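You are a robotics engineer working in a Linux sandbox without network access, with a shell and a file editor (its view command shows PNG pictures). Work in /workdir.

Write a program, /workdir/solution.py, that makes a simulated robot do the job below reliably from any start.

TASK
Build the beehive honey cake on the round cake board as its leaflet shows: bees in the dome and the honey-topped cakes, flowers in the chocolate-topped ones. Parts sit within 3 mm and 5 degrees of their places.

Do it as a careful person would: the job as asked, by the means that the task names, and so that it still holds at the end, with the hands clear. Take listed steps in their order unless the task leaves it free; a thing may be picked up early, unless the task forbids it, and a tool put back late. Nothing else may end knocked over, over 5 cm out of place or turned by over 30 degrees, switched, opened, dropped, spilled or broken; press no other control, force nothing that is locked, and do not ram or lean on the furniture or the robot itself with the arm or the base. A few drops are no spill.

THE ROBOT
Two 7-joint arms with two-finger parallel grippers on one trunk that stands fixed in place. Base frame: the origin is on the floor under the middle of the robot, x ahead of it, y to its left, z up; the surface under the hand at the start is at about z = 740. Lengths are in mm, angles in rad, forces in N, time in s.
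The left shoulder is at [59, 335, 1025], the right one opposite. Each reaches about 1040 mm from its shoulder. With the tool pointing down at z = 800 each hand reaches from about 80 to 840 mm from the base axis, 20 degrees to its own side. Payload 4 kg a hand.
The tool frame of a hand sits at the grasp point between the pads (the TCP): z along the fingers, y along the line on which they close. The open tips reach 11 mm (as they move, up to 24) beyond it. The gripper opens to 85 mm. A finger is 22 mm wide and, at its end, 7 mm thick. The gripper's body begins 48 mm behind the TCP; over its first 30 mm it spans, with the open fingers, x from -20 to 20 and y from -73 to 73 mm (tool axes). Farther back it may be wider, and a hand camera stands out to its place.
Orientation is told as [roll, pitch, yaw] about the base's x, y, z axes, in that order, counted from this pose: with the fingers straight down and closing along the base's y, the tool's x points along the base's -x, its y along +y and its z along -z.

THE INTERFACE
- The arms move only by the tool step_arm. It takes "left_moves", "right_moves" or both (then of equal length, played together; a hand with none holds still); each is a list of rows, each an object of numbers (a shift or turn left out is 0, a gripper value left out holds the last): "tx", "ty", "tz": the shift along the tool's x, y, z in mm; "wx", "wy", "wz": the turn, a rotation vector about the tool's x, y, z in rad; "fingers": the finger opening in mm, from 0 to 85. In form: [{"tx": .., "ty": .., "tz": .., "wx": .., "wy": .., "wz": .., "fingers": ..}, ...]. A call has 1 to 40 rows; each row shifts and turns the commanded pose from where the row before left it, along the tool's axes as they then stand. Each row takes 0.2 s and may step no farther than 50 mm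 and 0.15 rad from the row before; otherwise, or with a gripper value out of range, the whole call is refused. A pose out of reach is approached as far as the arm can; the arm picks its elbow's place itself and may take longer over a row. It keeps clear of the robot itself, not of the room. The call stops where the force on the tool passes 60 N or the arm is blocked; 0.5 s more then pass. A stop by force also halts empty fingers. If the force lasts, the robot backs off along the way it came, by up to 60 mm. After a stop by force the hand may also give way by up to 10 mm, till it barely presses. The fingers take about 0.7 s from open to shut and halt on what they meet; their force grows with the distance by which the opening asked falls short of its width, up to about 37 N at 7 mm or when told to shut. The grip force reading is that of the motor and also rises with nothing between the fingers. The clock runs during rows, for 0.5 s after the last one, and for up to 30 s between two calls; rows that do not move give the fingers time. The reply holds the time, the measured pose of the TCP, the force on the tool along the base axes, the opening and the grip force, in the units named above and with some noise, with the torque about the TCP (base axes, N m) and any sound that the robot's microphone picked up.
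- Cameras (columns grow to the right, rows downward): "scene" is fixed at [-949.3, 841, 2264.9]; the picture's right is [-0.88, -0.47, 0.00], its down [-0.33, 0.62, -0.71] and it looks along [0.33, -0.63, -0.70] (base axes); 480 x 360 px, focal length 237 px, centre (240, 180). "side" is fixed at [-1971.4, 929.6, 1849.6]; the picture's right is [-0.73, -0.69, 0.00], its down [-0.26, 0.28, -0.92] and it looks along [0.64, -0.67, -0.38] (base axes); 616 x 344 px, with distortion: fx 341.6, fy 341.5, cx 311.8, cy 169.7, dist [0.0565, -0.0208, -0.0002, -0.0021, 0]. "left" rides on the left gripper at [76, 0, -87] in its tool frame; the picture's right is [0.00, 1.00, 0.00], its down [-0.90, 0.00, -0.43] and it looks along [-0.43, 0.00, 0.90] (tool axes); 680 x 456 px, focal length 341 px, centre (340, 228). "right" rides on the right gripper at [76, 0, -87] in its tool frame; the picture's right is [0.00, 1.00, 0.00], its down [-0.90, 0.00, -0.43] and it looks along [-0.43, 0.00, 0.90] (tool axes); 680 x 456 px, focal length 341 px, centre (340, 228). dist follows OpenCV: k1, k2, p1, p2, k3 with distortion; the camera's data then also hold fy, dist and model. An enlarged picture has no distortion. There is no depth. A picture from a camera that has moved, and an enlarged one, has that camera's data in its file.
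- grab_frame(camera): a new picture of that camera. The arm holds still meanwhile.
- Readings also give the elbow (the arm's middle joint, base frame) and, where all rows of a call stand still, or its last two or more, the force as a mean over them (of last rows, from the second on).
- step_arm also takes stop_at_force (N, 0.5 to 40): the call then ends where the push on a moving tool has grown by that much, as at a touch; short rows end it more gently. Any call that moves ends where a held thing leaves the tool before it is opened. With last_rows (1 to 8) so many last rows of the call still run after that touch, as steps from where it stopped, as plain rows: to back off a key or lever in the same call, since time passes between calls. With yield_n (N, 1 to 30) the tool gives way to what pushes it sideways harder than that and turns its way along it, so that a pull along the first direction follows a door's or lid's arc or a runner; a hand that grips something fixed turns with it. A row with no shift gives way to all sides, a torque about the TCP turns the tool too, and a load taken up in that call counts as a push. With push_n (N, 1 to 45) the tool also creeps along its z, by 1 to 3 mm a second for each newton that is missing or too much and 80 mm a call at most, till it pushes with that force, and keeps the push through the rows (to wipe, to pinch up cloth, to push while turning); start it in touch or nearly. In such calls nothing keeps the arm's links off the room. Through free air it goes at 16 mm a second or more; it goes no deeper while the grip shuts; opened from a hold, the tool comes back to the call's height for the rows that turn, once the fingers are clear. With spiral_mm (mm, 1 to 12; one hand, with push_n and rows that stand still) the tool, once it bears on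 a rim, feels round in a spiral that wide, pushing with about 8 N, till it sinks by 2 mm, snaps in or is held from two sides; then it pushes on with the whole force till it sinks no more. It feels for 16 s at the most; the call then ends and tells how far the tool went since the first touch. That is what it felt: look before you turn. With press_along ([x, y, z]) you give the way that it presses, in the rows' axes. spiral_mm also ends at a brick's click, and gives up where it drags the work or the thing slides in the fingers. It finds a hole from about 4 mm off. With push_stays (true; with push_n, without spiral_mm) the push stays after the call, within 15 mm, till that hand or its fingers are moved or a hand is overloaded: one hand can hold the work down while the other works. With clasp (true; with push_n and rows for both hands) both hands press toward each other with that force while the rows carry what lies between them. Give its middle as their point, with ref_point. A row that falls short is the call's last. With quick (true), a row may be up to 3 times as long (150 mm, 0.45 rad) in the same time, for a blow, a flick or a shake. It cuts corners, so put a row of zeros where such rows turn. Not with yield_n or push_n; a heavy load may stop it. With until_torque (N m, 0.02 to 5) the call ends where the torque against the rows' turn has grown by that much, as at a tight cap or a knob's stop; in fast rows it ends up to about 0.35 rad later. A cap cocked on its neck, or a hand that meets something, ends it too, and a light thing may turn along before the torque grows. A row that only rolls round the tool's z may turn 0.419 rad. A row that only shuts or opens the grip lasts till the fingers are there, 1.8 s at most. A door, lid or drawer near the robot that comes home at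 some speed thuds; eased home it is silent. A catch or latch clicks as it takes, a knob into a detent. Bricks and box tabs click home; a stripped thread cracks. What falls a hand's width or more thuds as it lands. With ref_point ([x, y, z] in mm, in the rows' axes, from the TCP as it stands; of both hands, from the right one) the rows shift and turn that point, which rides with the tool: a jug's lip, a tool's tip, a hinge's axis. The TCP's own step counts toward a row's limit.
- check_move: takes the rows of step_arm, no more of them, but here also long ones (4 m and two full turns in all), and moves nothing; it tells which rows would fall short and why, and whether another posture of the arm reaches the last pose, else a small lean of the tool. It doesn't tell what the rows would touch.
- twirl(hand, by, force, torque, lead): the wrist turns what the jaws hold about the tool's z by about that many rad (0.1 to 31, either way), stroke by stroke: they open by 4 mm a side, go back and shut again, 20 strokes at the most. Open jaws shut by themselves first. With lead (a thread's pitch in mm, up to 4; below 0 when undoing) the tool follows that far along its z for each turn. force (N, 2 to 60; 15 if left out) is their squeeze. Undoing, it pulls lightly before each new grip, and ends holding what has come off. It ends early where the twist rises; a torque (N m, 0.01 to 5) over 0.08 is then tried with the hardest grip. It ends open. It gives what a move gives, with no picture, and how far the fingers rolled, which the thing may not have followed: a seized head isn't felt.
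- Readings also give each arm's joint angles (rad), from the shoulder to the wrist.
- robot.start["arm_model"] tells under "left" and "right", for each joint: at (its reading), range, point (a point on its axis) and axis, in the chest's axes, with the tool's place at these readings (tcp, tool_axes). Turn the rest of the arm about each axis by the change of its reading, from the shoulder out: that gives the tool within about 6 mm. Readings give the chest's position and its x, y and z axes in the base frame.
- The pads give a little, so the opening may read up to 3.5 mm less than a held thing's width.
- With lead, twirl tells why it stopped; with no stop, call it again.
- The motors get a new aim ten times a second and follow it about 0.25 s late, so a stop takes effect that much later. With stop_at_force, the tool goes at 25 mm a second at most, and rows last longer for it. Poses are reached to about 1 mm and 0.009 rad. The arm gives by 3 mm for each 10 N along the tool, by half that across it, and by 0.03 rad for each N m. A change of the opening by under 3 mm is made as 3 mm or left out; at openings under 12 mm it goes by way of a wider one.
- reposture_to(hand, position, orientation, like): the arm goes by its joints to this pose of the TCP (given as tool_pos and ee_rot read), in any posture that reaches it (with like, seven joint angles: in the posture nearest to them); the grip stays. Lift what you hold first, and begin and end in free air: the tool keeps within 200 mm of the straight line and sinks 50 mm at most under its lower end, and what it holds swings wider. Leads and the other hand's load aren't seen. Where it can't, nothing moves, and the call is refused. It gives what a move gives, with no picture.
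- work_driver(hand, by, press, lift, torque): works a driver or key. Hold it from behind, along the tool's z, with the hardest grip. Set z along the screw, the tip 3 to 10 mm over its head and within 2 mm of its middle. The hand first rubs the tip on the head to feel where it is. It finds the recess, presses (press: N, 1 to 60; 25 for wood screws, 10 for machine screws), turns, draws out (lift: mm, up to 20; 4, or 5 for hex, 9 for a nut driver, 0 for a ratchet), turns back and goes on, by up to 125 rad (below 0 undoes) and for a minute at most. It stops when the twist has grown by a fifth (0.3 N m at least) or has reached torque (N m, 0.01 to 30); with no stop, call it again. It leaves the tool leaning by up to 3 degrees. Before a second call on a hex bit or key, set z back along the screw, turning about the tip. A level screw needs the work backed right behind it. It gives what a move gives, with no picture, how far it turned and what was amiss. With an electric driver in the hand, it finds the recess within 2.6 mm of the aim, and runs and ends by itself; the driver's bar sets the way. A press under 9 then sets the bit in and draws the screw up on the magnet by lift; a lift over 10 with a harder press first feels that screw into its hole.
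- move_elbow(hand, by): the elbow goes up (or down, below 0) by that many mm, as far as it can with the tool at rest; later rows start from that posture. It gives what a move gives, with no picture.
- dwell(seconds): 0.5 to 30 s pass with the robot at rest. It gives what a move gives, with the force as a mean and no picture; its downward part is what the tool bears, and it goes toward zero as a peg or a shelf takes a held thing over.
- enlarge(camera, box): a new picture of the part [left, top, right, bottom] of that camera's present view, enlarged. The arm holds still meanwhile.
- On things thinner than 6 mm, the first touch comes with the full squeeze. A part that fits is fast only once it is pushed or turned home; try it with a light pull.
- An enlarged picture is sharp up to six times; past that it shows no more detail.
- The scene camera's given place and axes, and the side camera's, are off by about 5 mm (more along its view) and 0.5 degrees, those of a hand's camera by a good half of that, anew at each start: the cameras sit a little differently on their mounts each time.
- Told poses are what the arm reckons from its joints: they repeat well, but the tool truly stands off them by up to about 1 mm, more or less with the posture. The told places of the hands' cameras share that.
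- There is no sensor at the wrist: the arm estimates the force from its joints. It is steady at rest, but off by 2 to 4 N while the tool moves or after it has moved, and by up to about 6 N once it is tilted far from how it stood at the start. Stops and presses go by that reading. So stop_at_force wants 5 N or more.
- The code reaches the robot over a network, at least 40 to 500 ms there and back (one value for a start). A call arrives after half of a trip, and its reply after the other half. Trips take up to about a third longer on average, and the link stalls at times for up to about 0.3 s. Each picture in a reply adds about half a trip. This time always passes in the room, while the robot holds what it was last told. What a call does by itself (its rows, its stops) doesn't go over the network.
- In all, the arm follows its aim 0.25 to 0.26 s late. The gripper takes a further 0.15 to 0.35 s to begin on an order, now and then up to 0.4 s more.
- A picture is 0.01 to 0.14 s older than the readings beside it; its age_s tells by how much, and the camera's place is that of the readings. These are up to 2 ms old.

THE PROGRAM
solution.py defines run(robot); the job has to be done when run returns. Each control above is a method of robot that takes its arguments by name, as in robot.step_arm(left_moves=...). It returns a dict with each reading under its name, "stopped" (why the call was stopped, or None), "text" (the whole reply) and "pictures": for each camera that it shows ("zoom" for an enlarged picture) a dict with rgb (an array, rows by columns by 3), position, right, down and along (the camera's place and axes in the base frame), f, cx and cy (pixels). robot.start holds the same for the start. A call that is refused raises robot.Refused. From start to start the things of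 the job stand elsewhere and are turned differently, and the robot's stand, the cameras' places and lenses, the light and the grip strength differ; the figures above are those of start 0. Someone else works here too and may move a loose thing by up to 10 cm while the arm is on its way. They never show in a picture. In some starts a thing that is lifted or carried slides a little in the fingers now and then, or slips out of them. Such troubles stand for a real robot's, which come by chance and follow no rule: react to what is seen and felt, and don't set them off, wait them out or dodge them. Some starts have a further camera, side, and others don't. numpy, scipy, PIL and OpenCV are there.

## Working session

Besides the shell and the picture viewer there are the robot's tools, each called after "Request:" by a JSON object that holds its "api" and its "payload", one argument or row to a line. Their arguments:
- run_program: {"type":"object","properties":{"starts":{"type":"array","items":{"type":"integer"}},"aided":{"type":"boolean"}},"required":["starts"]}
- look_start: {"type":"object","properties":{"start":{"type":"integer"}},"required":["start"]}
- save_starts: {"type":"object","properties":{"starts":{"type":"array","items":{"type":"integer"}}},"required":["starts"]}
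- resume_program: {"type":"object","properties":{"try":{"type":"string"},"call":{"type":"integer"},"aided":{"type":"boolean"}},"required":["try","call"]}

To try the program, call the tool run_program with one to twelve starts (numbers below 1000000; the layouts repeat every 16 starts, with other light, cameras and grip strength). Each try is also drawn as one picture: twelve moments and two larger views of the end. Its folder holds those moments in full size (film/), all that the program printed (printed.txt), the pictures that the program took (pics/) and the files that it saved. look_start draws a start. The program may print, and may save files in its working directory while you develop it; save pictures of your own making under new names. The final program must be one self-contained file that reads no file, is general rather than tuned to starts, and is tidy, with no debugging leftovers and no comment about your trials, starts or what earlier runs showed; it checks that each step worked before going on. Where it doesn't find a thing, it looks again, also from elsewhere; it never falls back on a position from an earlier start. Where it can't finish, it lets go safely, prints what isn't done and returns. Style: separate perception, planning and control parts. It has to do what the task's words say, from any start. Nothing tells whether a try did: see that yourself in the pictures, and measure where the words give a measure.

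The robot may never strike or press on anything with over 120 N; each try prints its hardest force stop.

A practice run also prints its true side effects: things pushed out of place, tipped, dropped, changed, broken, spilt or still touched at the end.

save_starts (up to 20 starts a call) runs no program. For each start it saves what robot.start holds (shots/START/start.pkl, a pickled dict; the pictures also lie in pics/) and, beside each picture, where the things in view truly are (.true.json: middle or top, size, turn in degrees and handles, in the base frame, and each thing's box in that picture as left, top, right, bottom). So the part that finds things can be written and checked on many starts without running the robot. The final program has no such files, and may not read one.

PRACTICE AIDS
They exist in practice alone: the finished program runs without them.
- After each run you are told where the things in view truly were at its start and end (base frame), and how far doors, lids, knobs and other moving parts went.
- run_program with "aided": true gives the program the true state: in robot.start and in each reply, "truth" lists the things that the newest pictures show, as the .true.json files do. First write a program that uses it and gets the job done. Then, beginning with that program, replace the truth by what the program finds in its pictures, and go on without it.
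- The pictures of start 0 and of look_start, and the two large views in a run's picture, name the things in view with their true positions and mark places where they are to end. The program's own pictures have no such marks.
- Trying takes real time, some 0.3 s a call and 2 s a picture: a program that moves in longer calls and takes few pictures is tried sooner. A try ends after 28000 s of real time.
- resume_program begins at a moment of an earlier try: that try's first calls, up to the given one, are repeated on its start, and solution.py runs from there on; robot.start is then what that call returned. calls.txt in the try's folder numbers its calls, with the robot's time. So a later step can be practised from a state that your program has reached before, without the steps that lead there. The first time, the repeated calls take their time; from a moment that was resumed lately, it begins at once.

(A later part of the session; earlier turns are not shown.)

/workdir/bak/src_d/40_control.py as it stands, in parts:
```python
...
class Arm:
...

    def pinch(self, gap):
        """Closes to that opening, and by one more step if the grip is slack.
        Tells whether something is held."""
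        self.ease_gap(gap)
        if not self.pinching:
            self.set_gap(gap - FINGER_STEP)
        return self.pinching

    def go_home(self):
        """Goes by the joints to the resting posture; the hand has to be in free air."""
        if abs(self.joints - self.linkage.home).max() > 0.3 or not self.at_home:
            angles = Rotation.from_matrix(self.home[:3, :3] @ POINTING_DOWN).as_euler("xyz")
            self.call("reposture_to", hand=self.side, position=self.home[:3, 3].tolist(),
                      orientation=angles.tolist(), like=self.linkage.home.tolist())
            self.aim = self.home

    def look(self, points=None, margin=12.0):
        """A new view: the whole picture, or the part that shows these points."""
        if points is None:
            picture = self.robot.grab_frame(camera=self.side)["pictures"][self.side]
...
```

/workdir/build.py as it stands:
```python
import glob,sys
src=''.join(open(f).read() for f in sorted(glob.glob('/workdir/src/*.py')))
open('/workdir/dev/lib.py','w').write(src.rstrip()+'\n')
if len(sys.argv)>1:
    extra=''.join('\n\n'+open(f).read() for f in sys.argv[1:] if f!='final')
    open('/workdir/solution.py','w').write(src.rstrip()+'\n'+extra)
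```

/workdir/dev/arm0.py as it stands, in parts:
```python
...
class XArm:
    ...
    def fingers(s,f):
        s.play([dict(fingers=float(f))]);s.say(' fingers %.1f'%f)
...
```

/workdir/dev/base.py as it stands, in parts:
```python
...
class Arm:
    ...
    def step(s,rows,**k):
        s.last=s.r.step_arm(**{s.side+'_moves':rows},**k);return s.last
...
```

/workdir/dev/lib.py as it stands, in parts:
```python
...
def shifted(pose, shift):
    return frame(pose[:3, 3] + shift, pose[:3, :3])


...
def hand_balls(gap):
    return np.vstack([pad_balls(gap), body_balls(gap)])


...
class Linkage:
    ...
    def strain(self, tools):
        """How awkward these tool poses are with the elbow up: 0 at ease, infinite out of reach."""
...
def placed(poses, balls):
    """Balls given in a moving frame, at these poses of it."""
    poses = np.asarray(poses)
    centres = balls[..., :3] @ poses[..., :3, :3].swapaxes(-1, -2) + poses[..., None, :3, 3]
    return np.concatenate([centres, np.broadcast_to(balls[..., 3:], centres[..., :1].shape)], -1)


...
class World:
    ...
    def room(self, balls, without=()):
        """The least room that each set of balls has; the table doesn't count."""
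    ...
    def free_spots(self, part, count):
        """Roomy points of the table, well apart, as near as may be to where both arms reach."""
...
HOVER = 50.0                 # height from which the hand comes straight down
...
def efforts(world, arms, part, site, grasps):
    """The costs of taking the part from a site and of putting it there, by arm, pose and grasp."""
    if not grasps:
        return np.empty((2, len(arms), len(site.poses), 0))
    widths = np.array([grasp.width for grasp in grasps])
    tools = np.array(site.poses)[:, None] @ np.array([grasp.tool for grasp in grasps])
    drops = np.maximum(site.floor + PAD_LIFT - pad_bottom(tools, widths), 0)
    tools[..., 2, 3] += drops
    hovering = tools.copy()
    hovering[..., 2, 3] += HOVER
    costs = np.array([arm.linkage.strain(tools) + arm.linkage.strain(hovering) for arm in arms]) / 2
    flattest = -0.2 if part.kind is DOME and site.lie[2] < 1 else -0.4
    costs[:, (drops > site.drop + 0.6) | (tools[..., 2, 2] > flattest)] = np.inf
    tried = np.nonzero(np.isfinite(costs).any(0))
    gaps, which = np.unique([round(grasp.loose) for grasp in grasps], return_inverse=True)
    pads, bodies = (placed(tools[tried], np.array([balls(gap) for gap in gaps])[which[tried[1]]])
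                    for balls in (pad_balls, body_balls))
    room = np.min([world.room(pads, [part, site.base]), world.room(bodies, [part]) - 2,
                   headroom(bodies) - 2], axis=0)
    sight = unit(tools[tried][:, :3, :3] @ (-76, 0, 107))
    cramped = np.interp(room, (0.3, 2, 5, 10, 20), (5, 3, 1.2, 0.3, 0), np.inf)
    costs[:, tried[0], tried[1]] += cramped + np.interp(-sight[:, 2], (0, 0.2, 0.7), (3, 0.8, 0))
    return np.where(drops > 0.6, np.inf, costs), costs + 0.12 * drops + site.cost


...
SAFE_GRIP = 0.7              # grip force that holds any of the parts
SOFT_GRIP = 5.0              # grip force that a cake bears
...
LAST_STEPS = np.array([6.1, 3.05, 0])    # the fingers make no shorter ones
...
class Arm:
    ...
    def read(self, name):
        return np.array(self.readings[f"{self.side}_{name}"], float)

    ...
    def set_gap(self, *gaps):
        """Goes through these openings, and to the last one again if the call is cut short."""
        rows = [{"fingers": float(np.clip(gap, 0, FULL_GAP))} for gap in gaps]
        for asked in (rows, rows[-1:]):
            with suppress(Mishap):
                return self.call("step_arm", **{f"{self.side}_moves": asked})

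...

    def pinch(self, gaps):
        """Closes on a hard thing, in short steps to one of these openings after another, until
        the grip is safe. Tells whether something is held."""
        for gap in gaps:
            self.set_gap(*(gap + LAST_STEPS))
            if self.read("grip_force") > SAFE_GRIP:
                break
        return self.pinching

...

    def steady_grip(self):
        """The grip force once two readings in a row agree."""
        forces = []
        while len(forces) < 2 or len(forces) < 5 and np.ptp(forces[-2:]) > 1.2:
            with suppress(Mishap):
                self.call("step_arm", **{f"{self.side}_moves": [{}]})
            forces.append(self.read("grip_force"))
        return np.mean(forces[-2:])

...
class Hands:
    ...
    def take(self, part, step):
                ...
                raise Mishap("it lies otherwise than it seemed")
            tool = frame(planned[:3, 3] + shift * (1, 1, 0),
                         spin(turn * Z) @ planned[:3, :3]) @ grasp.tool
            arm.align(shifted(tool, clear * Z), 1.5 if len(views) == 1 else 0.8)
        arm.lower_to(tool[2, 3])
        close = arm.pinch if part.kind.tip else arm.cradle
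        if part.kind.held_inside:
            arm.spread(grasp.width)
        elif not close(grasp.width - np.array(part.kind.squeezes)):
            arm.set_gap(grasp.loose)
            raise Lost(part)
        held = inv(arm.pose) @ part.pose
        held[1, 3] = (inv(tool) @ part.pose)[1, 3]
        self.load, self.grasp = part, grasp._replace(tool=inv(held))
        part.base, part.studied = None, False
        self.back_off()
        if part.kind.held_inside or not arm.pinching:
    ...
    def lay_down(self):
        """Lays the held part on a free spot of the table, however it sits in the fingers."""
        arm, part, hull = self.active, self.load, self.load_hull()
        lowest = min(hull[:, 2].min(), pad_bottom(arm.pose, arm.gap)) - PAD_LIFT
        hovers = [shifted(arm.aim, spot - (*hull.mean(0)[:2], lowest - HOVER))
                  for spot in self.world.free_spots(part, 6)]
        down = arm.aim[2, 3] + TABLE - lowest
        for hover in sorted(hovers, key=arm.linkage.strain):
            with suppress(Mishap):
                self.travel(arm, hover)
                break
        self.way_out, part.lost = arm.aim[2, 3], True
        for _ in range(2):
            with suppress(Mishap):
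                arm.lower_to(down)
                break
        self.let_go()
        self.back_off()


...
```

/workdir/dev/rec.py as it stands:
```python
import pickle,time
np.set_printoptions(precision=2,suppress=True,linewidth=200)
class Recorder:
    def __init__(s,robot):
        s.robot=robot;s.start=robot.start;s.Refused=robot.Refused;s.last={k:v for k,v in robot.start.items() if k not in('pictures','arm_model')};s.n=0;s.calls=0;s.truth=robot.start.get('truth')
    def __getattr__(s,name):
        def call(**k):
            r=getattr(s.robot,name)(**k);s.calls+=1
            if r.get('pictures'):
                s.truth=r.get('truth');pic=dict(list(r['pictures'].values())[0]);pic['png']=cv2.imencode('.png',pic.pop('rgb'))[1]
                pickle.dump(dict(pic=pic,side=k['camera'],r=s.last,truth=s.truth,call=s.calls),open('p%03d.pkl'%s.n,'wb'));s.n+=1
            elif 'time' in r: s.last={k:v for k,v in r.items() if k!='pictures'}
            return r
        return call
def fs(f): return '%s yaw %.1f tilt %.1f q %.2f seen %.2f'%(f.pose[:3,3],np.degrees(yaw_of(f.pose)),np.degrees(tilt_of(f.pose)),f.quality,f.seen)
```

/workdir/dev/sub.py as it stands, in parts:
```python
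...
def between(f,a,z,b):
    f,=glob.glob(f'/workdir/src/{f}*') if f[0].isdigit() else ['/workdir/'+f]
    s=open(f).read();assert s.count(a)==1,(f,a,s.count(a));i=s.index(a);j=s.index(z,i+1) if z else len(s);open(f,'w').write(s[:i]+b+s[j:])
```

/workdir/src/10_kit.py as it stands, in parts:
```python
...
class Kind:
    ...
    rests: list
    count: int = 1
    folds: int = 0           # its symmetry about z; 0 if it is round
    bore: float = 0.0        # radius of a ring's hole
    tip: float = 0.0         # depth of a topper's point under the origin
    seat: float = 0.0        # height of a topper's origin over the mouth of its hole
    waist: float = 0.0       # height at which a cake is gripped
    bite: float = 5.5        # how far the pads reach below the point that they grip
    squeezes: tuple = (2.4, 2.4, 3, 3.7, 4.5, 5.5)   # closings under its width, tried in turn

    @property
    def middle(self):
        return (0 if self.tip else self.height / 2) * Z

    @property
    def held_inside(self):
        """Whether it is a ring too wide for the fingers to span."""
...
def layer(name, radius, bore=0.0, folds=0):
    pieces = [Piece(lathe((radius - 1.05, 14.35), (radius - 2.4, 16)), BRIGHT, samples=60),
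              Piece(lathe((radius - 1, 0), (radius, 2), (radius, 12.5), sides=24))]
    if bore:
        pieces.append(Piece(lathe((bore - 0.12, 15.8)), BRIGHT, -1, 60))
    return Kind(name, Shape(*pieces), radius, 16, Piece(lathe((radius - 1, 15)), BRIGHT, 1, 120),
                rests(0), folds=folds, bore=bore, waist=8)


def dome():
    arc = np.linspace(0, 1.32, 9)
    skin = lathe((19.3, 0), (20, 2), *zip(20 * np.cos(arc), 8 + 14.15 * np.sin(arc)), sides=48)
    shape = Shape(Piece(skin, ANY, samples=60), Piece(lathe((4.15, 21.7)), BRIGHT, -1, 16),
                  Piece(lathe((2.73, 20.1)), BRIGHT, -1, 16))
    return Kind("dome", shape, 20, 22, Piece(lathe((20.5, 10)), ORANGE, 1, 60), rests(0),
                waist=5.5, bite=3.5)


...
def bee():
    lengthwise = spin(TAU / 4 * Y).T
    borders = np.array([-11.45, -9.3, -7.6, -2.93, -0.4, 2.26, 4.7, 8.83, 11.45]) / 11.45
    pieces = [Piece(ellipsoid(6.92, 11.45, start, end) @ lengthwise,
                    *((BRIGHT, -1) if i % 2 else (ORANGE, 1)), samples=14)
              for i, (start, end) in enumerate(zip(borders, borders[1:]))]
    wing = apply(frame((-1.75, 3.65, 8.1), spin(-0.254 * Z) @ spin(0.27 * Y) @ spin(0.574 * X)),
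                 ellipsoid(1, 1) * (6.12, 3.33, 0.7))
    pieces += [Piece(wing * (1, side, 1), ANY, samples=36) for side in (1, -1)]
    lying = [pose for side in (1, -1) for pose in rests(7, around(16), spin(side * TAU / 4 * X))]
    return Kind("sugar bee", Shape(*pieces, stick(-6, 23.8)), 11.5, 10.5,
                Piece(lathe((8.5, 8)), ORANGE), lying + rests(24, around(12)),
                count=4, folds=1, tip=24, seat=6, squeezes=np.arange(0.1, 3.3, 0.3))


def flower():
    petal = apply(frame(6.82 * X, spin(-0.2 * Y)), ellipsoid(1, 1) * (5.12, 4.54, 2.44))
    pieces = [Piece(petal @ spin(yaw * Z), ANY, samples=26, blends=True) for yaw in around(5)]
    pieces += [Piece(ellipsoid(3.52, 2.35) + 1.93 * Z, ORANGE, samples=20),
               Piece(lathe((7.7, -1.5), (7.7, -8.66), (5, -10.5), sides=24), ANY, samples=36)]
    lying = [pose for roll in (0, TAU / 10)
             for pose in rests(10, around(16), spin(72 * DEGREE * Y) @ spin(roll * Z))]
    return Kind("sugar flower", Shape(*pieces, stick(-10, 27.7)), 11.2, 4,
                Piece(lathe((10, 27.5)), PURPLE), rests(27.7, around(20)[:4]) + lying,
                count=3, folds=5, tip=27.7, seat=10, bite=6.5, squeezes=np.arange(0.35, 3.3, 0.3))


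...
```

View /workdir/view/a.png

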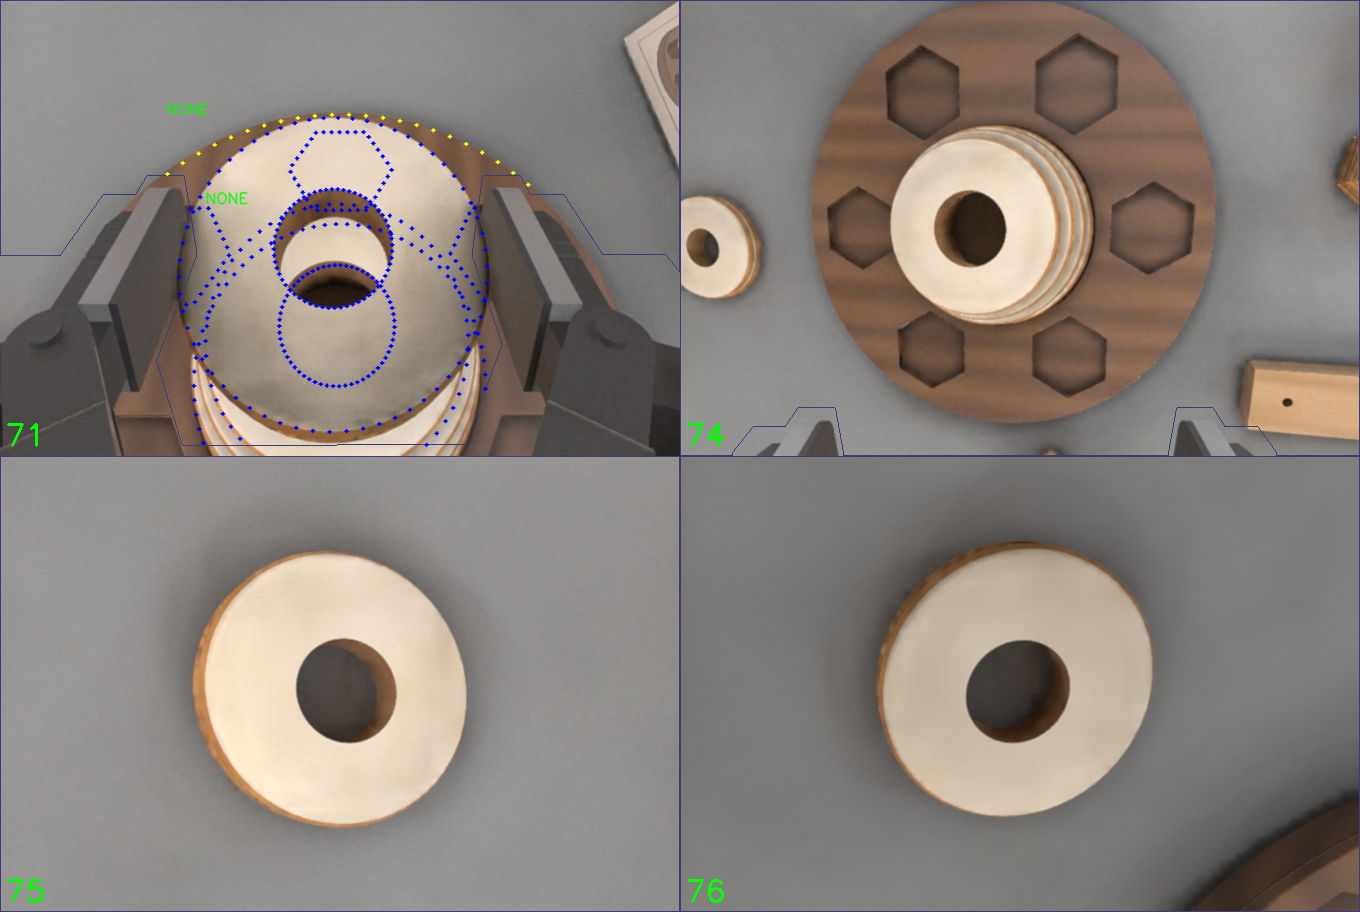

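```bash
cd /workdir && for f in runs/0[2-6]*/log.txt; do awk -v F=$(dirname $f | cut -c6-) '/PLAN/{p=($0 ~ /PLAN (narrow|solid).*goal lean (2|3|4|5|6)[0-9]/); if(p){s=$0; sub(/.*> goal/,"",s); printf "\n%s %s %s:",F,$4,s}} p&&/ (board|medium la|narrow la) /&&held{ if ($0 ~ /NONE/) printf " %s NONE",$4; else {s=$0; sub(/.* q /,"",s); sub(/ d .*/,"",s); printf " %s %s;",$4,s}} / held /{held=1} /lowered/{held=0}' $f; done | cut -c1-200; echo; grep -n "def free_spots" -B1 -A22 src/32_world.py; grep -n "def room" -A16 src/32_world.py; grep -n "def placed" -A6 src/*.py; cat src/50_job.py
```

```text
022_start22 narrow  lean 26 az 61 cam^: board 0.88 seen 0.61; board 0.87 seen 0.61;
022_start22 solid  lean 26 az 61 cam^: board 0.89 seen 0.62; board 0.87 seen 0.62;
022_start45 narrow  lean 35 az 90 cam^: board 0.99 seen 0.40; board 0.93 seen 0.46;
022_start62 narrow  lean 26 az 30 cam^: board 0.88 seen 0.52; board 0.87 seen 0.52;
022_start62 solid  lean 35 az 75 cam^: board 0.84 seen 0.52; board 0.84 seen 0.52;
027_start32 solid  lean 48 az 91 cam^: board 0.94 seen 0.34; board 0.90 seen 0.46;
027_start33 narrow  lean 26 az -73 cam^: board 0.93 seen 0.54; board 0.92 seen 0.54;
027_start33 solid  lean 26 az 47 cam^: board 0.95 seen 0.56; board 0.92 seen 0.56;
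027_start36 narrow  lean 26 az 75 cam^: narrow 1.00 seen 0.99; p73 1.00 seen 0.99 ERR [1.9 0.2 0. ] true yaw -92.0 tilt 0 foot 740.0;
027_start36 narrow  lean 48 az -30 cam^: narrow 1.00 seen 0.99; narrow 1.00 seen 0.99; board 0.99 seen 0.27; board 0.92 seen 0.32;
027_start36 solid  lean 26 az 75 cam^: board 0.96 seen 0.54; board 0.95 seen 0.58;
027_start37 narrow  lean 62 az 91 cam^: board NONE the  256 c166 MISHAP the board isn't where it was; board 0.87 seen 0.91; p73 0.89 seen 0.91 ERR [ 0.4 -0.3  0. ] true yaw -89.0 tilt 0 foot 740.0; na
027_start37 solid  lean 26 az 46 cam^: board 0.93 seen 0.59; board 0.89 seen 0.59;
027_start40 narrow  lean 26 az -61 cam^:
027_start40 narrow  lean 26 az -63 cam^: board 0.87 seen 0.62; board 0.87 seen 0.62;
027_start40 solid  lean 26 az -61 cam^: board 0.88 seen 0.59; board 0.88 seen 0.60;
027_start41 narrow  lean 26 az 30 cam^: board 0.93 seen 0.57; board 0.93 seen 0.57;
027_start41 solid  lean 26 az 45 cam^: board 0.96 seen 0.64; board 0.95 seen 0.64;
029_start36 solid  lean 26 az 75 cam^: board 0.98 seen 0.56; board 0.96 seen 0.57;
029_start38 narrow  lean 26 az 61 cam^: board 0.96 seen 0.58; board 0.93 seen 0.58;
029_start38 solid  lean 26 az 61 cam^: board 0.95 seen 0.60; board 0.95 seen 0.60;
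029_start39 narrow  lean 26 az -74 cam^:
029_start39 narrow  lean 25 az -74 cam^: board 0.96 seen 0.62; board 0.95 seen 0.62;
029_start43 narrow  lean 26 az 61 cam^: board 0.93 seen 0.61; board 0.93 seen 0.61;
029_start45 narrow  lean 35 az 90 cam^: board 0.99 seen 0.39; board 0.98 seen 0.41;
029_start47 narrow  lean 35 az 75 cam^: board 1.00 seen 0.39; board 0.93 seen 0.48;
029_start47 solid  lean 26 az 45 cam^: board 0.98 seen 0.60; board 0.97 seen 0.60;
032_start100 narrow  lean 35 az 90 cam^:
032_start100 narrow  lean 35 az 91 cam^: board 0.85 seen 0.46; board 0.83 seen 0.49;
032_start100 solid  lean 26 az 75 cam^:
032_start100 solid  lean 25 az 11 cam^: board 0.81 seen 0.64; board 0.80 seen 0.64;
032_start101 narrow  lean 48 az -14 cam^:
032_start101 narrow  lean 50 az 91 cam^: board 0.97 seen 0.30; board 0.92 seen 0.36;
032_start101 solid  lean 26 az 46 cam^: board 0.94 seen 0.64; board 0.93 seen 0.64;
032_start102 narrow  lean 26 az 61 cam^:
032_start102 narrow  lean 26 az 61 cam^: board 0.91 seen 0.53; board 0.90 seen 0.53;
032_start102 solid  lean 26 az 31 cam^: board 0.96 seen 0.54; board 0.95 seen 0.54;
032_start108 narrow  lean 26 az -75 cam^: board 0.92 seen 0.52; board 0.90 seen 0.54;
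032_start110 narrow  lean 26 az 30 cam^: board 0.87 seen 0.53; board 0.85 seen 0.53;
032_start110 solid  lean 35 az 75 cam^: board 0.87 seen 0.51; board 0.85 seen 0.53;
032_start96 solid  lean 26 az 16 cam^: board 0.89 seen 0.57; board 0.86 seen 0.58;
032_start97 narrow  lean 26 az -73 cam^: board 0.92 seen 0.51; board 0.92 seen 0.55;
032_start97 solid  lean 26 az 47 cam^:
033_start209 narrow  lean 26 az 47 cam^: board 0.96 seen 0.57; board 0.94 seen 0.57;
033_start209 solid  lean 26 az 47 cam^: board 0.96 seen 0.64; board 0.94 seen 0.64;
033_start212 narrow  lean 35 az 90 cam^:
033_start212 narrow  lean 34 az 90 cam^: board 0.98 seen 0.49; narrow 1.00 seen 0.99; p78 1.00 seen 0.99 ;
033_start212 narrow  lean 48 az -30 cam^: narrow 1.00 seen 0.99; narrow 1.00 seen 0.99; board 0.90 seen 0.34; board 0.90 seen 0.37;
033_start212 solid  lean 26 az 75 cam^: board 0.93 seen 0.65; board 0.91 seen 0.65;
033_start213 narrow  lean 62 az 91 cam^: board NONE medium NONE the  343 c171 MISHAP the board isn't where it was; board 0.97 seen 0.90; p79 0.95 seen 0.91 ; narrow NONE p81 0.92 seen 0.99 ;
033_start213 solid  lean 26 az 46 cam^: board 0.93 seen 0.64; board 0.91 seen 0.65;
033_start214 narrow  lean 26 az 61 cam^:
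033_start214 narrow  lean 26 az 61 cam^: board 0.96 seen 0.63; board 0.95 seen 0.63;
033_start214 solid  lean 26 az 61 cam^: board 0.96 seen 0.63; board 0.95 seen 0.63;
033_start216 narrow  lean 42 az 44 cam^: board 0.98 seen 0.35; board 0.98 seen 0.41;
033_start216 solid  lean 26 az -61 cam^: board 0.96 seen 0.62; board 0.94 seen 0.62;
036_start47 narrow  lean 35 az 75 cam^: board 0.98 seen 0.40; board 0.91 seen 0.49;
036_start47 solid  lean 26 az 45 cam^: board 0.97 seen 0.61; board 0.94 seen 0.61;
037_start224 solid  lean 26 az 61 cam^: board 0.96 seen 0.61; board 0.95 seen 0.61;
037_start231 narrow  lean 26 az -74 cam^: board 0.91 seen 0.56; board 0.88 seen 0.56;
037_start233 narrow  lean 26 az 30 cam^: board 0.84 seen 0.54; board 0.83 seen 0.54;
037_start233 solid  lean 26 az 45 cam^: board 0.85 seen 0.61; board 0.84 seen 0.61;
037_start235 narrow  lean 26 az 61 cam^: board 0.96 seen 0.53; board 0.93 seen 0.53;
038_start233 narrow  lean 26 az 30 cam^: board 0.84 seen 0.54; medium NONE board 0.84 seen 0.54; medium 1.00 seen 0.20;
038_start233 solid  lean 26 az 45 cam^: board 0.86 seen 0.62; narrow 1.00 seen 0.21; board 0.85 seen 0.62; narrow 1.00 seen 0.17;
062_start213 narrow  lean 62 az 91 cam^: board NONE medium NONE the  305 c163 MISHAP the board isn't where it was; board 0.96 seen 0.89; p73 0.94 seen 0.92 ; narrow NONE narrow NONE p75 0.59 seen 0.99
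062_start213 solid  lean 26 az 46 cam^: board 0.91 seen 0.64; narrow 0.94 seen 0.22; board 0.89 seen 0.64; narrow 0.95 seen 0.18;
062_start404 solid  lean 26 az 75 cam^: board 0.92 seen 0.59; narrow 0.91 seen 0.19; board 0.89 seen 0.59; narrow 0.96 seen 0.21;
062_start406 narrow  lean 26 az 61 cam^: board 0.87 seen 0.63; board 0.88 seen 0.63; medium 0.86 seen 0.21;
062_start406 solid  lean 26 az 31 cam^: board 0.88 seen 0.61; narrow 0.91 seen 0.21; board 0.79 seen 0.61; narrow 0.75 seen 0.18;

104-
105:    def free_spots(self, part, count):
106-        """Roomy points of the table, well apart, as near as may be to where both arms reach."""
107-        points = corners(range(380, 701, 20), range(-400, 461, 20), (TABLE,))
108-        balls = np.c_[points + 10 * Z, np.full(len(points), part.kind.radius + 25)]
109-        room, spots = self.room(balls[:, None], [part]), []
110-        for index in np.argsort(flat_distance(points, (520, 0)) - 15 * room):
111-            if room[index] > 0 and all(norm(points[index] - spot) > 140 for spot in spots):
112-                spots.append(points[index])
113-        return spots[:count]
114-
115-
116-def ways(start, goal, stride=35.0):
117-    """Paths from one tool pose to another that go up, across and down; low ones come first."""
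118-    middle = (start[:3, 3] + goal[:3, 3]) / 2
119-    detours = itertools.product((0, 35, 70, 110, 160, 220, 290), (0, 120, 240))
120-    for rise, back in sorted(detours, key=lambda detour: detour[0] + detour[1] / 2):
121-        cruise = min(start[2, 3], goal[2, 3]) + rise
122-        first, last = (shifted(pose, max(0, cruise - pose[2, 3]) * Z) for pose in (start, goal))
123-        via = np.r_[middle[0] - back, middle[1], (first[2, 3] + last[2, 3]) / 2]
124-        up = glide(start, first, stride) + [first] if cruise > start[2, 3] else []
125-        down = [last] + glide(last, goal, stride) if cruise > goal[2, 3] else []
126-        for across in sorted((glide(first, last, stride, turns, via) for turns in (0, 1, -1)),
127-                             key=len)[:2]:
87:    def room(self, balls, without=()):
88-        """The least room that each set of balls has; the table doesn't count."""
89-        if balls.size > 80_000:
90-            return np.concatenate([self.room(half, without) for half in np.array_split(balls, 2)])
91-        points, radii = balls[..., :3].reshape(-1, 3), balls[..., 3].ravel()
92-        apart = self.clutter.query(points, distance_upper_bound=radii.max(initial=0) + 40)[0]
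93-        apart -= CELL / 3
94-        for thing in self.things:
95-            if thing not in without:
96-                low, high, pad = thing.hull.min(0), thing.hull.max(0), radii[:, None] + self.AMPLE
97-                near = ((points > low - pad) & (points < high + pad)).all(1)
98-                apart[near] = np.minimum(apart[near],
99-                                         thing.kind.shape.distance(thing.pose, points[near]))
100-        return np.minimum(apart - radii, self.AMPLE).reshape(balls.shape[:-1]).min(-1)
101-
102:    def room_around(self, part):
103-        return self.room(np.r_[part.position, 20][None], [part, part.base])
104-
105-    def free_spots(self, part, count):
106-        """Roomy points of the table, well apart, as near as may be to where both arms reach."""
107-        points = corners(range(380, 701, 20), range(-400, 461, 20), (TABLE,))
108-        balls = np.c_[points + 10 * Z, np.full(len(points), part.kind.radius + 25)]
109-        room, spots = self.room(balls[:, None], [part]), []
110-        for index in np.argsort(flat_distance(points, (520, 0)) - 15 * room):
111-            if room[index] > 0 and all(norm(points[index] - spot) > 140 for spot in spots):
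112-                spots.append(points[index])
113-        return spots[:count]
114-
115-
116-def ways(start, goal, stride=35.0):
117-    """Paths from one tool pose to another that go up, across and down; low ones come first."""
118-    middle = (start[:3, 3] + goal[:3, 3]) / 2
src/32_world.py:1:def placed(poses, balls):
src/32_world.py-2-    """Balls given in a moving frame, at these poses of it."""
src/32_world.py-3-    poses = np.asarray(poses)
src/32_world.py-4-    centres = balls[..., :3] @ poses[..., :3, :3].swapaxes(-1, -2) + poses[..., None, :3, 3]
src/32_world.py-5-    return np.concatenate([centres, np.broadcast_to(balls[..., 3:], centres[..., :1].shape)], -1)
src/32_world.py-6-
src/32_world.py-7-
# ======================================================================================
# The job
# ======================================================================================

AIMED_AT = 1.8, 3.5 * DEGREE         # a part that was just put farther off than this is set again
TOLERATED = 2.7, 4.5 * DEGREE        # the task's tolerance, less that of a measurement
BEARABLE = 4.0, 10 * DEGREE          # work goes on atop a part that seems no farther off than this
ATTEMPTS, ROUNDS = 14, 8

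# Stations of the survey: rows of (x, z, forward lean), and each arm's y.
SURVEY_ROWS = (440, 1030, 0), (640, 1150, 0.7), (610, 1030, 0.12), (740, 1030, 0.55)
SURVEY_COLUMNS = {"right": (-400, -80), "left": (470, 170)}
SURVEY_SHIFTS = (0, 0, 0), (-30, -60, 20), (-30, 60, 20)


class Job:
    def __init__(self, robot):
        self.hands, self.places = Hands(robot), leaflet()
        self.world, self.survey_shifts = self.hands.world, itertools.cycle(SURVEY_SHIFTS)

    @property
    def board(self):
        return next(iter(self.world.all_of(BOARD)), None)

    def wake(self):
        """Sends the arms to their sides, and measures where their cameras sit. The pads are
        seen against one background after another, until they fit well."""
        for arm in self.hands.arms:
            views = arm.look_at_pads()
            for ahead in (0, 80, 160):
                with suppress(Mishap):
                    arm.go_home()
                    if ahead:
                        arm.move(shifted(arm.home, ahead * X), 30)
                views = views[-2:] + arm.look_at_pads()
                fit = fit_pads(views)
                if fit.quality > SURE - 0.05:
                    break
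            arm.camera.mount = inv(fit.pose) @ arm.camera.mount
            with suppress(Mishap):
                arm.go_home()

    def survey(self):
        """Looks the whole table over, in pairs of pictures, for what is missing of the kit and
        for what is in the way. Each survey looks from other places than the one before."""
        views, pairs, world, shift = [], [], self.world, next(self.survey_shifts)
        for arm in self.hands.arms:
            for row, (x, z, lean) in enumerate(SURVEY_ROWS):
                turn = spin(-lean * Y) @ spin(TAU / 2 * Z) @ POINTING_DOWN
                for y in SURVEY_COLUMNS[arm.side][::(-1) ** row]:
                    with suppress(Mishap):
                        self.hands.travel(arm, frame(np.add((x, y, z), shift), turn), 0)
                        first = arm.look()
                        if z < 1100:
                            views.append(first)
                        arm.move(shifted(arm.aim, 40 * Y), 41)
                        pairs.append((first.monochrome(), arm.look().monochrome()))
        world.things += detect(views, KINDS, world.things)
        clouds = [stereo_points(*pair, world.things) for pair in pairs]
        world.set_clutter(pillars(np.vstack([np.empty((0, 3)), *clouds])))
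        for kind in PARTS:
            while world.lacks(kind) and self.follow_up(stray := Thing(kind, np.eye(4)), views):
                world.things.append(stray)

    def study(self, thing, pose):
        """Looks for a thing near a pose, closely and from two sides. Tells whether it is there."""
        guess, others, views = replace(thing, pose=pose), self.world.besides(thing), []
        eyes = [guess.position + 70 * way + (-back, 0, 180 + thing.kind.radius)
                for back in (0, 70, 140) for way in heading(around(6) + TAU / 4)]
        eyes.sort(key=lambda eye: round(sum(other.hides(guess.hull, eye).mean()
                                            for other in others), 1))
        with suppress(Mishap):
            for _ in range(2):
                views.append(self.hands.go_and_look(guess.position, eyes, guess.hull, 22))
                eyes = [eye for eye in eyes if norm(eye - views[0].eye) > 110]
        fit = len(views) == 2 and examine(views, guess, others)
        alike = [other for other in others if not other.lost
                 and (other.kind is thing.kind or other.kind.tumbles and thing.kind.tumbles)]
        if not fit or any(overlap(Thing(thing.kind, fit.pose), other) for other in alike):
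            return False
        if self.world.is_covered(thing):
            thing.pose = fit.pose
        else:
            self.world.correct(thing, fit.pose)
            thing.base, thing.studied = self.world.under(thing), False
        self.world.set_clutter(thing.disown(self.world.tops))
        thing.lost = False
        return True

    def follow_up(self, thing, views):
        """Studies each spot where the views may show the thing; what was always there is no
        fallen cake. Tells whether it was found."""
        kind, tried = thing.kind, []
        for view in views:
            for pose in sightings(view, thing, self.world.besides(thing)):
                fallen = kind.tumbles and tilt_of(pose) > 2 * DEGREE
                if fallen and self.world.is_furnished(apply(pose, kind.middle)):
                    continue
                if at_hand(pose) and all(norm(pose[:3, 3] - point) > 8 for point in tried):
                    tried.append(pose[:3, 3])
                    if self.study(thing, pose):
                        return True
        return False

    def search(self, thing):
        """Finds a lost thing again: where it lay, then from above round there. If it is neither
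        near nor hidden beneath its load, it is forgotten."""
        def views(middle):
            for target in [middle, *(middle + 110 * heading(around(4)))]:
                eyes = [target + (-back, 0, 300) for back in (0, 100, 200)]
                with suppress(Mishap):
                    yield self.hands.go_and_look(target, eyes)

        in_the_air = thing.position[2] > thing.floor + 35
        if not in_the_air and self.study(thing, thing.pose) or self.world.is_covered(thing):
            thing.lost = False
        elif not self.follow_up(thing, views(np.r_[thing.position[:2], TABLE])):
            self.world.forget(thing)

    def find_doorway(self, ring):
        """Looks at the ring's side from one way after another, to learn how it is turned.
        A doorway that no view shows is taken to be in the part that was not seen."""
        unseen, bearing = np.ones(360), yaw_of(ring.pose) - TAU / 4
        for _ in range(5):
            eyes = [ring.position + out * heading(bearing + aside) + up * Z
                    for aside in (0, 0.35, -0.35, 0.7, -0.7)
                    for out, up in ((190, 190), (150, 170), (230, 270))]
            try:
                view = self.hands.go_and_look(ring.position, eyes, ring.hull)
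            except Mishap:
                break
            if not self.hands.measure(view, ring):
                raise Lost(ring)
            darkness = doorway_darkness(view.screened(ring, self.world.things), ring)
            unseen[np.isfinite(darkness)] = 0
            best = np.argmax(np.nan_to_num(darkness))
            whole = np.isfinite(darkness[[best - 2, best - 358]]).all()
            ring.studied = whole and darkness[best] > 0.4
            if not darkness[best] > 0.25:
                best = np.argmax(sum(np.roll(unseen, by) * (90 - abs(by)) for by in range(-45, 46)))
            bearing = best * DEGREE
            if ring.studied:
                break
        ring.pose = ring.pose @ level(0 * Z, bearing + TAU / 4 - yaw_of(ring.pose))

    def is_filled(self, place, limits=TOLERATED):
        part = place.part
        return (part in self.world.things and not part.lost
                and part.base is (place.below.part if place.below else self.board)
                and part.base is not None and (part.studied or part.kind is not DOORWAY)
                and np.less(misplacement(place, self.board), limits).all())

    def can_stay(self, place):
        """Whether a place's part sits well enough. A cake that is still bare is easily reset."""
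        bare = not (place.kind.tip or self.world.resting_on(place.part))
        return self.is_filled(place, AIMED_AT if bare else TOLERATED)

    def can_bear(self, place):
        """Whether what a place's part is to rest on is ready for it."""
        if not place.below:
            return self.board is not None
        if place.kind.tip:
            return self.is_filled(place.below, BEARABLE)
        return self.can_stay(place.below)

    def recover(self):
        """Gets the hand clear, checks what it holds, and finds whatever is lost."""
        hands = self.hands
        hands.back_off()
        if hands.load:
            with suppress(Lost):
                hands.check_load(hands.active.look(hands.load_hull()))
        if hands.load and any(thing.lost for thing in self.world.things):
            hands.lay_down()
        for thing in list(self.world.things):
            if thing.lost and thing in self.world.things:
                self.search(thing)

    def bring(self, part, goals, done):
        """Moves a part toward the goal sites, transfer by transfer, until it is seen to be done."""
        hands, made, failed = self.hands, [], []
        for _ in range(ATTEMPTS):
            step = None
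            try:
                self.recover()
                if part not in self.world.things or not goals():
                    break
                if part.kind is DOORWAY and not part.studied and not hands.load:
                    self.find_doorway(part)
                if not hands.load and done():
                    return True
                sites, grip = goals(), (hands.active, hands.grasp) if hands.load else None
                step = plan_step(self.world, hands.arms, part, sites, grip, made, failed)
                if step:
                    if not hands.load:
                        hands.take(part, step)
                    hands.put(step, AIMED_AT if step.site in sites else np.inf)
                    made.append(step)
                elif hands.load:
                    hands.lay_down()
                elif not hands.active.at_home:
                    hands.park()
                else:
                    break
            except Mishap as mishap:
                print(f"{part.kind.name}: {mishap}")
                if step:
                    failed.append(step)
        self.free_hand()
        return False

    def set_aside(self, part):
        """Lays a part on a free spot of the table, after whatever rests on it."""
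        start = part.position

        def goals():
            return [site for site in table_sites(self.world, part, aslant=True)
                    if flat_distance(site.poses[0][:3, 3], start) > 80]

        def done():
            return part.base is None and flat_distance(part.position, start) > 60

        loads = self.world.resting_on(part)
        return all(map(self.set_aside, loads)) and self.bring(part, goals, done)

    def dig_out(self, part):
        """Sets a part aside, and first as many of its neighbours as that takes."""
        return self.set_aside(part) or any(
            part in self.world.things and self.set_aside(other) and self.set_aside(part)
            for other in self.world.neighbours(part))

    def candidates(self, place):
        """The parts that may go to a place, the handiest first. The dome may at last have the bee
        of a small cake, since a lying bee can only be stood up in a free hole of those."""
        world = self.world
        taken = [other.part for other in self.places if other is not place
                 and other.kind is place.kind and self.is_filled(other, BEARABLE)]
        free = [part for part in world.all_of(place.kind) if part not in taken]
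        free.sort(key=lambda part: (part is place.part, bool(part.base), world.room_around(part)),
                  reverse=True)
        return free + taken if place.below and place.below.kind is DOME else free

    def fill(self, place):
        """Brings a part to the place, after taking away what lies on it or in the place.
        Tells whether one is seen to sit there."""
        world = self.world

        def goals():
            return [goal_site(place, self.board)] if self.can_bear(place) else []

        def bring():
            in_the_way = [thing for site in goals() for thing in world.taking_up(place.part, site)]
            return (all(map(self.set_aside, world.resting_on(place.part) + in_the_way))
                    and self.bring(place.part, goals, lambda: self.is_filled(place, AIMED_AT))
                    or self.is_filled(place))

        parts = self.candidates(place)
        for place.part in parts:
            if bring():
                return True
        return bool(parts and goals()) and self.dig_out(place.part) and bring()

    def inspect(self):
        """Looks at the board and at each thing on it once more; last, from high up, at the hive."""
        hands, board = self.hands, self.board
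        for foot in (place for place in self.places[::-1] if not place.below):
            stack = [place for place in self.places if flat_distance(place.point, foot.point) < 1]
            top = stack[-1].part.top
            eyes = [top + (-back, 0, up) for up in (170, 220) for back in (0, 60, 120)]
            if not hands.measure(hands.go_and_look(top, eyes), board):
                raise Lost(board)
            view = hands.active.look(np.vstack([place.part.hull for place in stack]))
            for place in stack:
                if place.kind.tip and len(stack) > 2:
                    view = hands.active.look(place.part.hull)
                place.part.lost = not (hands.measure(view, place.part) and self.is_filled(place))

    def free_hand(self):
        with suppress(Mishap):
            self.hands.back_off()
            if self.hands.load:
                self.hands.lay_down()

    def open_places(self):
        return [place for place in self.places if not self.is_filled(place)]

    def attend(self, place):
        """Finds what is lost and fills the place if it is open, after a survey if the board or
        a part of its kind is missing. Tells whether the place is filled."""
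        with suppress(Mishap):
            self.recover()
        if self.can_stay(place):
            return True
        if self.world.lacks(BOARD) or self.world.lacks(place.kind):
            self.survey()
        return self.fill(place)

    def build(self):
        """Fills the places in their order, then checks them all; what is amiss is done again."""
        self.wake()
        for _ in range(ROUNDS):
            if all(map(self.attend, self.places)):
                with suppress(Mishap):
                    self.inspect()
                    self.recover()
                    if not self.open_places():
                        return

    def finish(self):
        """Lets go, takes the hands away and tells what isn't done."""
        self.free_hand()
        with suppress(Mishap):
            self.hands.park()
        undone = Counter(place.kind.name for place in self.open_places())
        if undone:
            print("Not in place:", ", ".join(f"{count} x {name}" for name, count in undone.items()))


def run(robot):
    job = Job(robot)
    try:
        job.build()
    finally:
        job.finish()
```

```bash
cd /workdir && cat > /tmp/e.py <<'EOF'
from dev.sub import *
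sub('10','    squeezes: tuple = (2.4, 2.4, 3, 3.7, 4.5, 5.5)   # closings under its width, tried in turn','    squeeze: float = 2.4     # how far under its width the fingers close at first')
sub('10','bore=bore, waist=8)','bore=bore, waist=8, squeeze=2.4 if bore else 3.2)')
sub('10','waist=5.5, bite=3.5)','waist=5.5, bite=3.5, squeeze=2.6)')
sub('10','squeezes=np.arange(0.1, 3.3, 0.3)','squeeze=0.1')
sub('10','squeezes=np.arange(0.35, 3.3, 0.3)','squeeze=0.35')
between('40','    def pinch(self, gaps):','    def steady_grip','''    def pinch(self, gap):
        """Closes on a hard thing, in short steps, to that opening and then farther until the
        grip is safe. Tells whether something is held."""
        for farther in np.arange(0, 3.1, 0.3):
            self.set_gap(*(gap - farther + LAST_STEPS))
            if self.read("grip_force") > SAFE_GRIP:
                break
        return self.pinching

    def cradle(self, gap):
        """Like pinch, for a soft thing. Jaws that are held up short of the opening asked press
        hard, so each try starts clear of the thing and closes in one step."""
        for farther in (0, 0, 0.6, 1.3, 2.1, 3.1):
            self.set_gap(gap + LAST_STEPS[0], gap - farther)
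            if SAFE_GRIP < self.steady_grip() < SOFT_GRIP:
                break
        return self.pinching

''')
sub('44','close(grasp.width - np.array(part.kind.squeezes))','close(grasp.width - part.kind.squeeze)')
sub('44','''        for hover in sorted(hovers, key=arm.linkage.strain):
''','''        for hover in sorted(hovers, key=awkwardness):
''')
sub('44','''however it sits in the fingers."""
''','''however it sits in the fingers."""
        def awkwardness(hover):
            hand = placed([shifted(hover, -HOVER * Z)], hand_balls(self.grasp.loose))
            return self.world.room(hand, [part])[0] < 5, arm.linkage.strain(hover)

''')
sub('44','self.world.free_spots(part, 6)]','self.world.free_spots(part, 10)]')
sub('34','''    return np.where(drops > 0.6, np.inf, costs), costs + 0.12 * drops + site.cost
''','''    hides_site = bool(site.anchors) & (widths > 55) & (tools[..., 2, 2] > -0.62)
    return np.where(drops > 0.6, np.inf, costs), costs + 0.12 * drops + 5 * hides_site + site.cost
''')
EOF
PYTHONPATH=. python3 /tmp/e.py && awk 'length>100' src/*.py; python3 build.py; cat dev/mocks.sh; cat dev/state.py | head -20
```

```text
#!/bin/bash
# dev/mocks.sh seed pdrop pmove RUN...
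export OMP_NUM_THREADS=1 OPENBLAS_NUM_THREADS=1; s=$1;a=$2;b=$3;shift 3
printf '%s\n' "$@" | xargs -P2 -I{} sh -c "python3 -m dev.mock {} $s $a $b > /tmp/m_{}.txt 2>&1"
for r in "$@"; do grep -v -E "isn't where|left the tool" /tmp/m_$r.txt | tail -${N:-8} | sed -E 's/\[ +/[/g; s/  +/ /g; s/\.( |\])/\1/g'; done
import sys
open('/workdir/dev/_state.py','w').write('STATE=%r\n'%open(f'/workdir/runs/{sys.argv[1]}/ck{sys.argv[2]}.pkl','rb').read())
```

```bash
cd /workdir && cp -r src bak/src_k && python3 build.py dev/rec.py dev/log.py && timeout 500 dev/mocks.sh 1 0.1 0.05 062_start213 062_start406
```

```text
4163 narrow layer [1031 -126 740] 0s None
4163 narrow layer [1031 -126 740] 0s None
4163 narrow layer [1031 -126 740] 0s None
4163 narrow layer [1031 -126 740] 0s None
4163 narrow layer [1031 -126 740] 0s None
4163 narrow layer [1031 -126 740] 0s None
Not in place: 1 x narrow layer, 1 x solid layer, 1 x dome, 3 x honey-topped cake, 3 x chocolate-topped cake, 4 x sugar bee, 3 x sugar flower
END 062_start213 t 4163 pics 519 plans 121 cpu 350 BAD [4, 5, 6, 7, 8, 9, 10, 11, 12, 13, 14, 15, 16, 17, 18, 19]
 COLLISION [674.13 -39.53 760.78]
 COLLISION [674.13 -39.53 760.78]
 COLLISION [674.13 -39.53 760.78]
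 COLLISION [674.13 -39.53 760.78]
 COLLISION [674.13 -39.53 764.78]
 COLLISION [674.13 -39.53 768.78]
Not in place: 1 x narrow layer, 1 x solid layer, 1 x dome, 3 x honey-topped cake, 3 x chocolate-topped cake, 4 x sugar bee, 3 x sugar flower
END 062_start406 t 12573 pics 1466 plans 329 cpu 415 BAD [4, 5, 6, 7, 8, 9, 10, 11, 12, 13, 14, 15, 16, 17, 18, 19]
```

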